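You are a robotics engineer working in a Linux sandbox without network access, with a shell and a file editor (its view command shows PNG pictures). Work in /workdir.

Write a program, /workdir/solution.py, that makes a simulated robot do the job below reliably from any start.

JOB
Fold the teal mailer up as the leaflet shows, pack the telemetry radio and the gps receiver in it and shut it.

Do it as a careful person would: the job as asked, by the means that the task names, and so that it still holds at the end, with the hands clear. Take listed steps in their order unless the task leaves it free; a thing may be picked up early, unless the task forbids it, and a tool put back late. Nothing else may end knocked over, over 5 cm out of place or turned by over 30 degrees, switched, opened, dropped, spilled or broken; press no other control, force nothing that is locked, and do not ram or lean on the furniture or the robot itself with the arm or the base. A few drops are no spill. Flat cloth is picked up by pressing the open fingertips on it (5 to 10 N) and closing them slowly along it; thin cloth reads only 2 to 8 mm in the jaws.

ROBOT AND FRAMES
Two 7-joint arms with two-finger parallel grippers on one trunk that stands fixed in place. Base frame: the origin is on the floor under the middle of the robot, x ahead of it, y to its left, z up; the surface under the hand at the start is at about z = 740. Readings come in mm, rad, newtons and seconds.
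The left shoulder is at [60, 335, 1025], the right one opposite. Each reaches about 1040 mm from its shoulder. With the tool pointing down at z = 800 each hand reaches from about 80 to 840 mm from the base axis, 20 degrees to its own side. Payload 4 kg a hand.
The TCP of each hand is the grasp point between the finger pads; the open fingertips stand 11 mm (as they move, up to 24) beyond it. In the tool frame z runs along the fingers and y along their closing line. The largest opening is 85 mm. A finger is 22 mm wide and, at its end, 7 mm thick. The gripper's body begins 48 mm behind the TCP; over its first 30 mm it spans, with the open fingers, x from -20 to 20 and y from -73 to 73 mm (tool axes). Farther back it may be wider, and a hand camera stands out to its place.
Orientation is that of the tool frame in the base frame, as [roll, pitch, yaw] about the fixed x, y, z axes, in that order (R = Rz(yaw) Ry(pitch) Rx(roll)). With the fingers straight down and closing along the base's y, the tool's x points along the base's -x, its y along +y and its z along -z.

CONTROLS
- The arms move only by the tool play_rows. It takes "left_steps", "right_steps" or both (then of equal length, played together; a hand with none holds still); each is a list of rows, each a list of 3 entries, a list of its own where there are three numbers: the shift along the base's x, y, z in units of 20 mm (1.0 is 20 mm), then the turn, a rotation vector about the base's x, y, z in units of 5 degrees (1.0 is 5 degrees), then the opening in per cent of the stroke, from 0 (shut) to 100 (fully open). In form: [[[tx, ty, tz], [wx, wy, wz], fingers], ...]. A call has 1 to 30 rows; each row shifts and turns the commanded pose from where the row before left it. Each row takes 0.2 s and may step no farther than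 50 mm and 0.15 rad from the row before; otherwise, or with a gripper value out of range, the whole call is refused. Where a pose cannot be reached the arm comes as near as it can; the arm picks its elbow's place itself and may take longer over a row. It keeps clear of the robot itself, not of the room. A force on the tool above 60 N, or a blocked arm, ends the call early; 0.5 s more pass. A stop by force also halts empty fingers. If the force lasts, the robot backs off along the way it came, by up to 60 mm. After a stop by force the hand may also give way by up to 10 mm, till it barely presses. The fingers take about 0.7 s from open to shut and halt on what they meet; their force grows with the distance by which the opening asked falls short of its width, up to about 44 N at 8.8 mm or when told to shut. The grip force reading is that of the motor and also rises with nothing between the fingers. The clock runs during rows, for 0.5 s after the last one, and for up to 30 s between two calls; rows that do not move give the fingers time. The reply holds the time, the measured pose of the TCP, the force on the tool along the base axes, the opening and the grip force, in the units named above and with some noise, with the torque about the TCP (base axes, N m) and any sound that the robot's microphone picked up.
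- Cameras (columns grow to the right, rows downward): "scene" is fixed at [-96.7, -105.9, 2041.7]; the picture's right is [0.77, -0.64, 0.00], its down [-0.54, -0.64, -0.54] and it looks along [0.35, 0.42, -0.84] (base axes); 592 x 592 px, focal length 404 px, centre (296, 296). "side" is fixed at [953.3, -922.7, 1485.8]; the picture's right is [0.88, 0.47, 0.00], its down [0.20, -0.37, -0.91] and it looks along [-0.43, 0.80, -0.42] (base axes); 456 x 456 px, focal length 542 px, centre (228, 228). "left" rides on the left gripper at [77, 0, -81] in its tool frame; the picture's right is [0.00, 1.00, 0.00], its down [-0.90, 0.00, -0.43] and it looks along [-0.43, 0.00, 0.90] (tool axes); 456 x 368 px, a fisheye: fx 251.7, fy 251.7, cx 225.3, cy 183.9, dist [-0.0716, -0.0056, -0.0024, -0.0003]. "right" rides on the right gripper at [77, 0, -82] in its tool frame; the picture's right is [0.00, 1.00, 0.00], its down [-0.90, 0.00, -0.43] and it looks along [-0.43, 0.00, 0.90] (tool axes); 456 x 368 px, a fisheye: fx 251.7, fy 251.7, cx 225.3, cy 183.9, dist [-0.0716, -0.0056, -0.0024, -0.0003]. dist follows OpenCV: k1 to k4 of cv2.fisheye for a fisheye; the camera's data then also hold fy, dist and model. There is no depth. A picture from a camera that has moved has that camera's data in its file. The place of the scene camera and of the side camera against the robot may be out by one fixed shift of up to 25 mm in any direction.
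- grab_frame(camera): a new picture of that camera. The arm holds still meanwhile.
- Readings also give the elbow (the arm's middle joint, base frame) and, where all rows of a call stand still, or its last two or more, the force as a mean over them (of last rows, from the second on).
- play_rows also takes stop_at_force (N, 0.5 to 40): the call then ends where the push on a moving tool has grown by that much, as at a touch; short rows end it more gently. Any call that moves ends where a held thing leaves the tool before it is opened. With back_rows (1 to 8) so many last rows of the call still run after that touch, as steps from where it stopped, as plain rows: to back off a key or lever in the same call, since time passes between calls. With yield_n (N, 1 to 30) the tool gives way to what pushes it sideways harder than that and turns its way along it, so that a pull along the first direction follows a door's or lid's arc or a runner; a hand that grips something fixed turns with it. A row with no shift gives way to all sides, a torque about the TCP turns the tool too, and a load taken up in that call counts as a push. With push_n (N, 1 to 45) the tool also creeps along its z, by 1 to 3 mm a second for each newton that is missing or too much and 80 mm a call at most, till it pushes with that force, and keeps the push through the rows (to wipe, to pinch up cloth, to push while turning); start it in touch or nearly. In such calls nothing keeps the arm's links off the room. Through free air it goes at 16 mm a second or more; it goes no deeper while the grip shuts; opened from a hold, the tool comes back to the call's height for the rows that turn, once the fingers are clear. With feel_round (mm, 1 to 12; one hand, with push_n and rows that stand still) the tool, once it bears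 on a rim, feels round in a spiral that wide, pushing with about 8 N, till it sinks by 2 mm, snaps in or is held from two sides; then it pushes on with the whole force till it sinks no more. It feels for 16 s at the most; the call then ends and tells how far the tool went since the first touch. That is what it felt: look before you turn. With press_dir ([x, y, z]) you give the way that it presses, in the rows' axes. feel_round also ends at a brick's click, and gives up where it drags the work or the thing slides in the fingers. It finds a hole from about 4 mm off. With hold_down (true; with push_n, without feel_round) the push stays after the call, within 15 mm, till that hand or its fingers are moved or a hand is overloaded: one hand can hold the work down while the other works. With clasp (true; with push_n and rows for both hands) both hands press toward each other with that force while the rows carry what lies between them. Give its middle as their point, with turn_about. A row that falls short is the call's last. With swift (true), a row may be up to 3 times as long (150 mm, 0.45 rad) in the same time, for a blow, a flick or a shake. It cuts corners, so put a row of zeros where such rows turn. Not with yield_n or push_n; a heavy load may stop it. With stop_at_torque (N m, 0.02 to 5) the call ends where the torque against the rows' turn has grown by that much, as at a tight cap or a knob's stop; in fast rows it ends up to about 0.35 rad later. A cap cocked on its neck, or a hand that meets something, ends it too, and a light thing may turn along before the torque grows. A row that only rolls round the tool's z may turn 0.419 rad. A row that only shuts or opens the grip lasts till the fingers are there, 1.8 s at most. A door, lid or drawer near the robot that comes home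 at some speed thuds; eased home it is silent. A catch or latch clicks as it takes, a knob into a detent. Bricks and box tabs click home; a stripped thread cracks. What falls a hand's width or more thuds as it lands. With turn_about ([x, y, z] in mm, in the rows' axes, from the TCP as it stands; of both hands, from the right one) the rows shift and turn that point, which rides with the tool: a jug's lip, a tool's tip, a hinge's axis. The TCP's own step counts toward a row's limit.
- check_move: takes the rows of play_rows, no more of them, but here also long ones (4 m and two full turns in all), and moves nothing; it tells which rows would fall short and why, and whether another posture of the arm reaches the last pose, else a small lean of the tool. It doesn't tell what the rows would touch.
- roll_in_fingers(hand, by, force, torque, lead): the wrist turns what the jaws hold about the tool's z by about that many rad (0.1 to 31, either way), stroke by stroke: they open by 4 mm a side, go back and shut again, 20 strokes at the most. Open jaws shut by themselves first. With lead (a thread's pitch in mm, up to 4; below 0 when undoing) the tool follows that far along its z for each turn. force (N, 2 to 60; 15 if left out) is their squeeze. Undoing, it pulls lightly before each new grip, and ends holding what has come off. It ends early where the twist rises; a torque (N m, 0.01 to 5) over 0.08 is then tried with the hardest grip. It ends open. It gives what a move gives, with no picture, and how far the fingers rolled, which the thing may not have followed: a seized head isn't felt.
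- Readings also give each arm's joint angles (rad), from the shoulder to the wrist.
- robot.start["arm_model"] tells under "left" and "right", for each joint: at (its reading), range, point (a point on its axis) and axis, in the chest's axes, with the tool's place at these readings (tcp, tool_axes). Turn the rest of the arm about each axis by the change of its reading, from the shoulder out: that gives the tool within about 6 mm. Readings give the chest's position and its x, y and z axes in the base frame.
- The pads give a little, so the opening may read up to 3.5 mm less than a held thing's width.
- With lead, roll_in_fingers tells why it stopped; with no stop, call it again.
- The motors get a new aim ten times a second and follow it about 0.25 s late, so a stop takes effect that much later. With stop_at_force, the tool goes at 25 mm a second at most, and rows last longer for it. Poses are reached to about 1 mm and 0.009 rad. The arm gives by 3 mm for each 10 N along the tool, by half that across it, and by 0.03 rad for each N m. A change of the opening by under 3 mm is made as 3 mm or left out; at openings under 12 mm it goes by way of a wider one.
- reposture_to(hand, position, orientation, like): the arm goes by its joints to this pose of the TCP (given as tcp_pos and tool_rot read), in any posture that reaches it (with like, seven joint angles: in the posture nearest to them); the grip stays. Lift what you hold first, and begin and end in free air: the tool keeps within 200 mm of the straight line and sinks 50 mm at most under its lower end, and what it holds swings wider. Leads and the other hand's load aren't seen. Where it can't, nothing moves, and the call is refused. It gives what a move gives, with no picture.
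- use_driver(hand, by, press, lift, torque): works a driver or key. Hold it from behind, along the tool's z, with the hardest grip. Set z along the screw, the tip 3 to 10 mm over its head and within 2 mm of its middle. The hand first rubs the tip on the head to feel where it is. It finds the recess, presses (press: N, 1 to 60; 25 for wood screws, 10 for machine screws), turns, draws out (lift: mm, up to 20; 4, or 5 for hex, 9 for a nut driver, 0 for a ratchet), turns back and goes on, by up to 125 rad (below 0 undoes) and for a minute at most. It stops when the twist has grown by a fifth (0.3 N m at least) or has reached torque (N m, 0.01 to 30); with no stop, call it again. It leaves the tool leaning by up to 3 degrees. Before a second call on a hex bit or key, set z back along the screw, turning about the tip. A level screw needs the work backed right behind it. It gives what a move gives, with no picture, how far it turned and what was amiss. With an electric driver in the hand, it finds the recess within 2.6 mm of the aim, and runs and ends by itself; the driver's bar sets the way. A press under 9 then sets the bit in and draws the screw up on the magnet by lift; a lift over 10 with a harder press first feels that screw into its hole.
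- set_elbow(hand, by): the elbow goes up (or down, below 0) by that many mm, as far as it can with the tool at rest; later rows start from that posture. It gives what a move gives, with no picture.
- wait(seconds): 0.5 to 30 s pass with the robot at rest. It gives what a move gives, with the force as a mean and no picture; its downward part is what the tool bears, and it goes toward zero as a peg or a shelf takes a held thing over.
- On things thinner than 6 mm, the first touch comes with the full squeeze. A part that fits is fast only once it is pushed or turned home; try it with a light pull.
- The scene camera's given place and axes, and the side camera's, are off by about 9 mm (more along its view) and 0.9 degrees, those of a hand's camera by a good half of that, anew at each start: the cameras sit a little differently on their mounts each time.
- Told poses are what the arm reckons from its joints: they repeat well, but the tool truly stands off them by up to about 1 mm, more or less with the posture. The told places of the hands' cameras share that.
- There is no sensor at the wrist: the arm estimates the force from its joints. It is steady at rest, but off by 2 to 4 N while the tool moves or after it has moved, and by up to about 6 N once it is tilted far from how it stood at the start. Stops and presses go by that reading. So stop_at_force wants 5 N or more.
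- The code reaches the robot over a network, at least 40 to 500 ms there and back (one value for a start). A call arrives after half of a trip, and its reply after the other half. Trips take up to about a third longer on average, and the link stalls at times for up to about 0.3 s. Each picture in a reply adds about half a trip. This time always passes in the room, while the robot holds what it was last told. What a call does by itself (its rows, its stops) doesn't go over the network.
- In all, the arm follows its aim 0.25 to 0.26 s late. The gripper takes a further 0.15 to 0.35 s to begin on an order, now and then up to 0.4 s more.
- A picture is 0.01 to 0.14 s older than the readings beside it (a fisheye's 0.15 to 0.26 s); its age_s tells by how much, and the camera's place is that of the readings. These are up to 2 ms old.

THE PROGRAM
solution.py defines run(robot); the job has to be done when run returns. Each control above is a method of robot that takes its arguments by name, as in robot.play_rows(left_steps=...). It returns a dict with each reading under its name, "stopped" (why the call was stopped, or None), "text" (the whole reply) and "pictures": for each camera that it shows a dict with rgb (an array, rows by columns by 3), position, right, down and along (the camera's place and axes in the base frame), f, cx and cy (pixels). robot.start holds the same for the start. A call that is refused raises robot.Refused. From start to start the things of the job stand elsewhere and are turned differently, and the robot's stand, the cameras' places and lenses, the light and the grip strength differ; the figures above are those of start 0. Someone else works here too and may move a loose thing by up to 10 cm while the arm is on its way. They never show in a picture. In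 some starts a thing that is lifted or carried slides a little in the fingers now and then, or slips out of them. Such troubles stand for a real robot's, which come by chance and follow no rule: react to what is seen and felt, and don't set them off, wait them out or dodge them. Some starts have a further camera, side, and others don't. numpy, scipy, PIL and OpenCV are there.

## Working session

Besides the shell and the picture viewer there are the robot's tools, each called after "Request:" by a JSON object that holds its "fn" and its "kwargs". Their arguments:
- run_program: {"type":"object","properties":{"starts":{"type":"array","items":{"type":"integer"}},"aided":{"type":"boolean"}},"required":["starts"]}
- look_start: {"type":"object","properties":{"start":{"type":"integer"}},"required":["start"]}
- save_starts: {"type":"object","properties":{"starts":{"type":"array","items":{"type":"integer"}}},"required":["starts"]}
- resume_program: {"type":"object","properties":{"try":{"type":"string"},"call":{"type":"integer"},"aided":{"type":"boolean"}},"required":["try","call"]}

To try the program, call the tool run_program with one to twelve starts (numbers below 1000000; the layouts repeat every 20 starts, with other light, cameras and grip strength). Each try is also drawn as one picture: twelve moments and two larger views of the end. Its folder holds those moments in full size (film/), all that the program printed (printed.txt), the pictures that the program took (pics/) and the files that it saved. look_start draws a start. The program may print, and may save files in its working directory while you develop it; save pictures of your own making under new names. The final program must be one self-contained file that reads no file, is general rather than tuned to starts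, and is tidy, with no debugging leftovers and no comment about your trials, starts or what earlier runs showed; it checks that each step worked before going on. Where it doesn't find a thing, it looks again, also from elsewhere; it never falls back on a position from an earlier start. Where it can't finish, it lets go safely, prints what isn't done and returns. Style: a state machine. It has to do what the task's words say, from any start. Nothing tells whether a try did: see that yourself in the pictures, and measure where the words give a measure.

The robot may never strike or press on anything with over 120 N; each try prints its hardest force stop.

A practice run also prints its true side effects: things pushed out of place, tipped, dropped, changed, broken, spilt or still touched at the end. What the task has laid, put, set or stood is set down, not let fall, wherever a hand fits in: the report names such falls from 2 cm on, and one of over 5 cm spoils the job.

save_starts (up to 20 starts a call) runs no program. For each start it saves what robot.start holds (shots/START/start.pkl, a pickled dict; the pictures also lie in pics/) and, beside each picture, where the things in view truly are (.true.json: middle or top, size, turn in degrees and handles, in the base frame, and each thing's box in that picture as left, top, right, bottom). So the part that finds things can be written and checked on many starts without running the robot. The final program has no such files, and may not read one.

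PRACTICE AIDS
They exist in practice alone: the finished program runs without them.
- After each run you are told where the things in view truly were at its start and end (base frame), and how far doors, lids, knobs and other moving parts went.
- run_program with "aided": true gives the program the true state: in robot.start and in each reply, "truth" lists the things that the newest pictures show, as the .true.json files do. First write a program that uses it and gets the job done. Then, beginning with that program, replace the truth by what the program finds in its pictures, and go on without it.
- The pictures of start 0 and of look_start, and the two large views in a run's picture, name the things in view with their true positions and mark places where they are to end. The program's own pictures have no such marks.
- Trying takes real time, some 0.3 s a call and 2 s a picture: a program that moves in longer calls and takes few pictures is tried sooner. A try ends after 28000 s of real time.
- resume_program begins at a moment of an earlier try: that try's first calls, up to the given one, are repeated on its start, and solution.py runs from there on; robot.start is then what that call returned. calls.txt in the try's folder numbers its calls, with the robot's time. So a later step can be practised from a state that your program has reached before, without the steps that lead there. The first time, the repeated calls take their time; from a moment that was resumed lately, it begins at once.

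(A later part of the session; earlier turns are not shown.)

View /workdir/v/a.png

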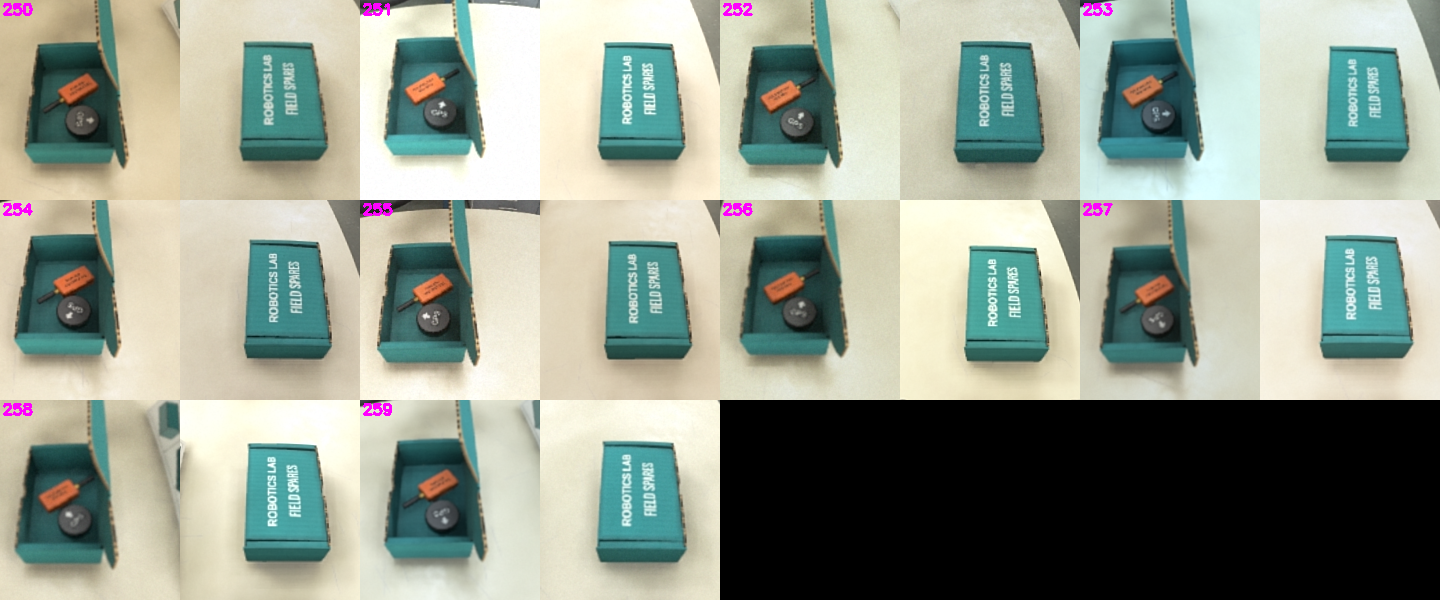

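View /workdir/runs/083_start258/film.png

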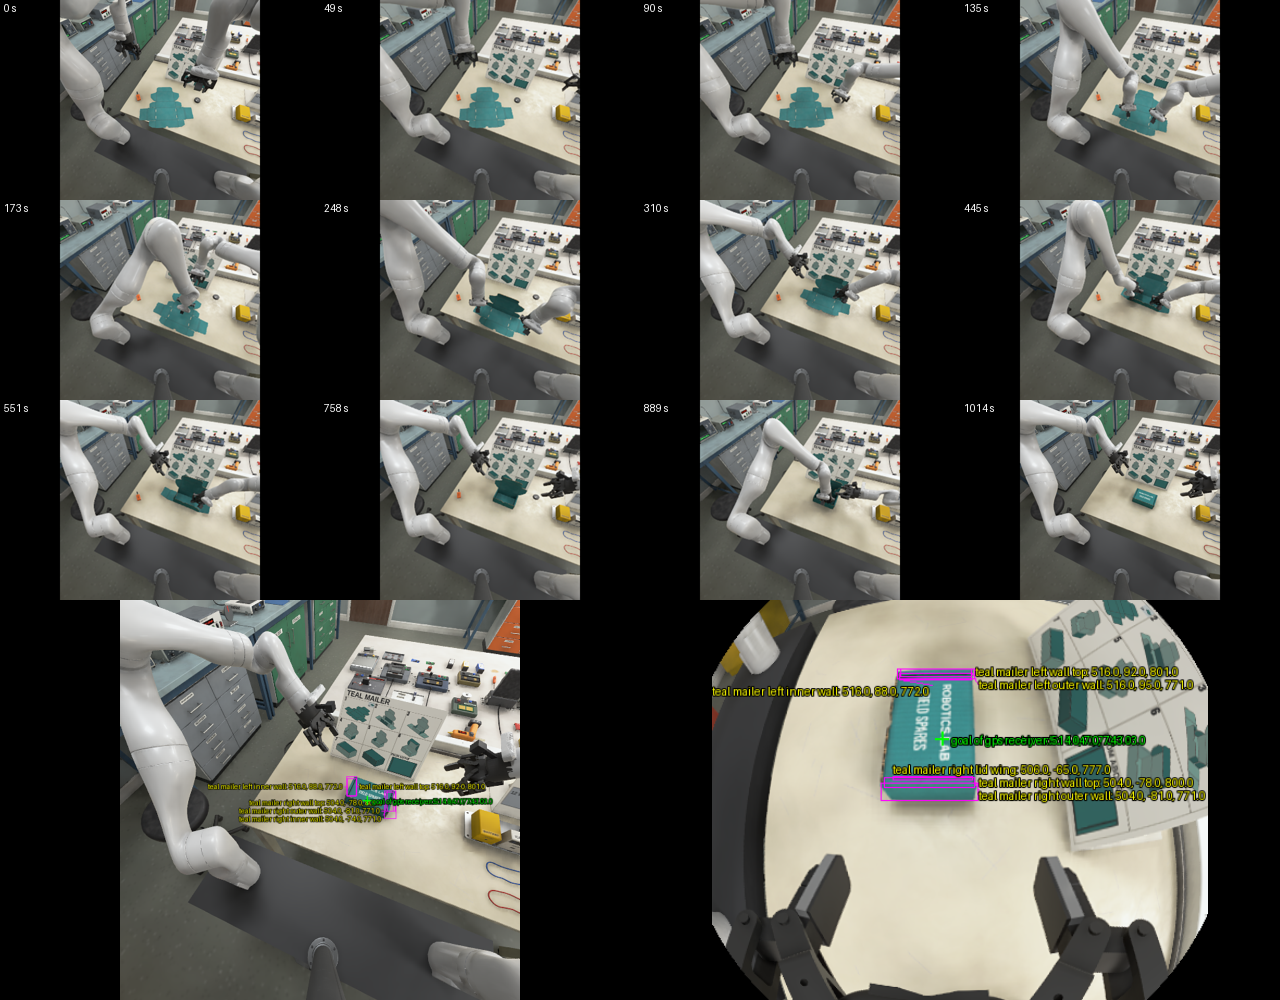

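```bash
cd /workdir && head -n 5 runs/083_start256/calls.txt | cut -c1-260; echo ...; for d in runs/082_* runs/083_*; do echo "$d same=$(cmp -s $d/solution.py solution.py && echo y || echo n) hits=$(grep -ciE 'thud|slip|left the|leaves|stopped|blocked|refus' $d/calls.txt)"; done; echo; grep -hiE 'thud|slip|left the|leaves|blocked|refus' runs/082_*/calls.txt runs/083_*/calls.txt | cut -c1-200 | head -20; echo; echo "--- printed lines other than state names"; for d in runs/082_* runs/083_*; do grep -vE '^(survey|park |slide|bend |raise |fold |right walls|roll wall|pack |shut lid|press lid|The mailer is folded)' $d/printed.txt | sed "s|^|$d: |"; done; echo "--- repeated pack/park states"; for d in runs/082_* runs/083_*; do echo "$d: $(grep -E '^(park|pack|stow)' $d/printed.txt | tr '\n' ';')"; done
```

```text
1 1.2 s play_rows
2 4.0 s play_rows
3 6.3 s reposture_to
4 21.8 s reposture_to
5 23.5 s play_rows
...
runs/082_start240 same=y hits=0
runs/082_start241 same=y hits=0
runs/082_start242 same=y hits=0
runs/082_start243 same=y hits=0
runs/082_start244 same=y hits=0
runs/082_start245 same=y hits=0
runs/082_start246 same=y hits=0
runs/082_start247 same=y hits=0
runs/082_start248 same=y hits=0
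runs/082_start249 same=y hits=0
runs/083_start250 same=y hits=0
runs/083_start251 same=y hits=0
runs/083_start252 same=y hits=0
runs/083_start253 same=y hits=0
runs/083_start254 same=y hits=0
runs/083_start255 same=y hits=0
runs/083_start256 same=y hits=0
runs/083_start257 same=y hits=0
runs/083_start258 same=y hits=0
runs/083_start259 same=y hits=0


--- printed lines other than state names
runs/082_start240:   the gps receiver has slipped out of the fingers
runs/082_start240: check
runs/082_start243: stow telemetry radio
runs/082_start246: stow telemetry radio
runs/082_start246:   the gps receiver is not between the fingers
runs/082_start246: check
--- repeated pack/park states
runs/082_start240: park telemetry radio;park gps receiver;pack telemetry radio;pack gps receiver;pack gps receiver;
runs/082_start241: pack telemetry radio;pack gps receiver;
runs/082_start242: park telemetry radio;pack telemetry radio;pack gps receiver;
runs/082_start243: park telemetry radio;pack telemetry radio;stow telemetry radio;pack gps receiver;
runs/082_start244: park gps receiver;pack telemetry radio;pack gps receiver;
runs/082_start245: pack telemetry radio;pack gps receiver;
runs/082_start246: park telemetry radio;pack telemetry radio;stow telemetry radio;pack gps receiver;pack gps receiver;
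runs/082_start247: park telemetry radio;pack telemetry radio;pack gps receiver;
runs/082_start248: park telemetry radio;park gps receiver;pack telemetry radio;pack gps receiver;
runs/082_start249: pack telemetry radio;pack gps receiver;
runs/083_start250: park gps receiver;pack telemetry radio;pack gps receiver;
runs/083_start251: park telemetry radio;pack telemetry radio;pack gps receiver;
runs/083_start252: park gps receiver;pack telemetry radio;pack gps receiver;
runs/083_start253: park gps receiver;park telemetry radio;pack telemetry radio;pack gps receiver;
runs/083_start254: park telemetry radio;pack telemetry radio;pack gps receiver;
runs/083_start255: park telemetry radio;pack telemetry radio;pack gps receiver;
runs/083_start256: park gps receiver;park telemetry radio;pack telemetry radio;pack gps receiver;
runs/083_start257: park telemetry radio;park gps receiver;pack telemetry radio;pack gps receiver;
runs/083_start258: park gps receiver;park telemetry radio;pack telemetry radio;pack gps receiver;
runs/083_start259: park telemetry radio;pack telemetry radio;pack gps receiver;
```

```bash
cd /workdir && grep -nE 'open\(|np\.load|pickle|imread|imwrite|truth|TODO|debug|verbose' solution.py | head; echo "--- imports"; grep -nE '^(import|from) ' solution.py; echo "--- words about trials"; grep -niE 'trial|earlier run|start [0-9]|tried|practice' solution.py | head; echo "--- park"; grep -n 'park' solution.py; echo; awk '/def pack\(/,/def fold_first|def first_wing|def stow/' solution.py | head -90
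```

```text
--- imports
7:import itertools
8:import re
9:from collections import Counter, namedtuple
11:import cv2
12:import numpy as np
13:from scipy import ndimage
14:from scipy.spatial.transform import Rotation
--- words about trials
457:        points, trial = np.concatenate(shape_of(x).points(RIMS))[:, 0], mounts_of(x)
458:        return np.concatenate([((view.project(points[index], trial.get(view.side)) - found) * normals).sum(axis=1)
--- park
1508:    def park(self, kind):
1689:            if kind not in self.packed and self.tries['park', kind] < 3:
1692:                in_the_way = item.least(room) < -10 * self.tries['park', kind]
1694:                    return 'park', kind

    def pack(self, kind):
        side = self.side_of(self.items[kind])
        camera, lean = self.pick(kind, side, (PACKING_LEAN[kind],))
        item = self.items[kind]
        if kind == RADIO:
            self.packing_side = side
            y = 3 + 3 * cosd(camera - item.pose[2])
            berth = standing(25.5, y, stance(lean, -124, -124), kind.width, CARD + 3.5).on(side)
        else:
            berth = standing(26, 15, stance(lean, -125, -125), kind.width, CARD + 3.5).on(-self.packing_side)
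        self.berths[kind] = berth
        beside = Way((side * 230, -10, berth.tip[2] + 16), berth.axes, kind.width)
        path = [beside, beside.by(-side * 70, 0, 0), beside.by(-side * 70, 0, 54), berth.by(z=70), berth]
        self.carry(kind, side, [grip_on(item, camera, lean).by(z=19)] + [way.placed(self.shape.pose) for way in path])
        self.check_packing(kind)

    def stow(self, kind):
```

```bash
cd /workdir && sed -n 1505,1530p solution.py; echo ...; sed -n 1672,1738p solution.py; python3 -m py_compile solution.py && echo compiles
```

```text
        legs = self.legs + [self.wall_pose] if self.flat() else self.legs
        return elbow_room(self.shape, legs, stations)

    def park(self, kind):
        """Set an item down out of the way, where and how it can be taken for packing."""
        side = self.side_of(self.items[kind])
        camera, lean = self.pick(kind, side, (0, 12, 24, -12))
        item, room = self.items[kind], self.room()
        spare = np.minimum.reduce([room - 30, self.bench.inland - 38, self.bench.clear - 75]
                                  + [other.distance(GRID) - 90 for other in self.items.values() if other is not item])
        span = np.linalg.norm(GRID - SHOULDER[:2] * (side, 1), axis=-1)
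        costs = (6 * np.maximum(20 - spare, 0) + 3 * np.maximum(np.abs(span - 500) - 150, 0)
                 + 0.3 * np.linalg.norm(GRID - item.pose[:2], axis=-1))[::3, ::3]
        options = []
        for index in np.argsort(costs, axis=None)[:40]:
            place = GRID[::3, ::3].reshape(-1, 2)[index]
            blocked = shortfall(self.bench.clear, np.linspace(item.pose[:2], place, 20)[3:], 55)
            for angle in (20, 50, 80):
                toward = heading(SHOULDER[:2] * (side, 1) - place) - side * angle
                moved = Item(kind, vec(*place, wrap(item.pose[2] + toward - camera)))
                faults = blocked + max(0, 5 - moved.least(room)) + max(0, 8 - moved.least(self.bench.inland))
                faults += sum(self.awkwardness(grip_on(moved, toward, tilt), side, kind)
                              for tilt in (lean, PACKING_LEAN[kind]))
                options.append((costs.flat[index] + 6 * faults + 0.05 * abs(wrap(toward - camera)), toward, moved))
        _, toward, moved = min(options, key=lambda option: option[0])
        start, end = grip_on(item, camera, lean), grip_on(moved, toward, lean)
...
        return next((step for step, done in steps if not done), None)

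    def decide(self):
        if self.bench is None or len(self.items) < 2:
            return 'survey',
        step = self.next_step()
        if step is None:
            return None
        station = self.lid_pose if self.flat() else self.wall_pose
        while self.legs and self.off(self.legs[0]) < (1 if len(self.legs) == 1 else 2):
            self.legs.pop(0)
        if step[0] in ('stow', 'reopen_lid', 'press_lid') or any(map(self.half_rolled, HAND)):
            return step
        if not self.legs and self.off(station) > (1.2 if self.flat() else 3 if self.seated else 2):
            self.legs = route(self.bench, self.shape, station)
        room = self.room()
        for kind, item in self.items.items():
            if kind not in self.packed and self.tries['park', kind] < 3:
                side = self.side_of(item)
                grip = grip_on(item, *self.best_grip(item, side, (PACKING_LEAN[kind],)))
                in_the_way = item.least(room) < -10 * self.tries['park', kind]
                if in_the_way or step == ('pack', kind) and self.awkwardness(grip, side, kind) > 0:
                    return 'park', kind
        return ('slide',) if self.legs else step

    def recover(self):
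        """Set down what is held, let go and raise both hands."""
        for side in HAND:
            try:
                aim = self.arms.aim[side]
                if side == self.carrier:
                    self.carrier = None
                    self.arms.play({side: [aim.by(z=8 - aim.tip[2])]}, touch=9)
                if aim.tip[2] < 200:
                    self.withdraw(side, away=-60 * aim.axes[:, 2] * (side, 1, 1))
                    self.go({side: [self.arms.aim[side].by(z=max(0, 220 - self.arms.aim[side].tip[2]))]})
            except Trouble:
                self.arms.settle(side)

    def outstanding(self):
        parts = [] if len(self.seated) == 2 else ['folding the mailer']
        parts += [f'packing the {kind.name}' for kind in (RADIO, GPS) if kind not in self.packed]
        return ', '.join(parts + ['shutting the lid'])

    def run(self):
        while self.state:
            self.tries[self.state] += 1
            if self.tries[self.state] > TRIES.get(self.state[0], 5):
                print(f'"{describe(self.state)}" keeps failing. Not done: {self.outstanding()}.')
                return
            print(describe(self.state))
            try:
                getattr(self, self.state[0])(*self.state[1:])
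                self.state = self.decide()
            except Trouble as trouble:
                print(f'  {trouble}')
                self.recover()
                self.state = ('survey',) if self.bench is None or self.state[0] in ('survey', 'check') else ('check',)
        print('The mailer is folded, packed and shut.')


def describe(state):
    return ' '.join([state[0].replace('_', ' ')] + [HAND.get(part) or part.name for part in state[1:]])


def run(robot):
    Job(robot).run()
compiles
```

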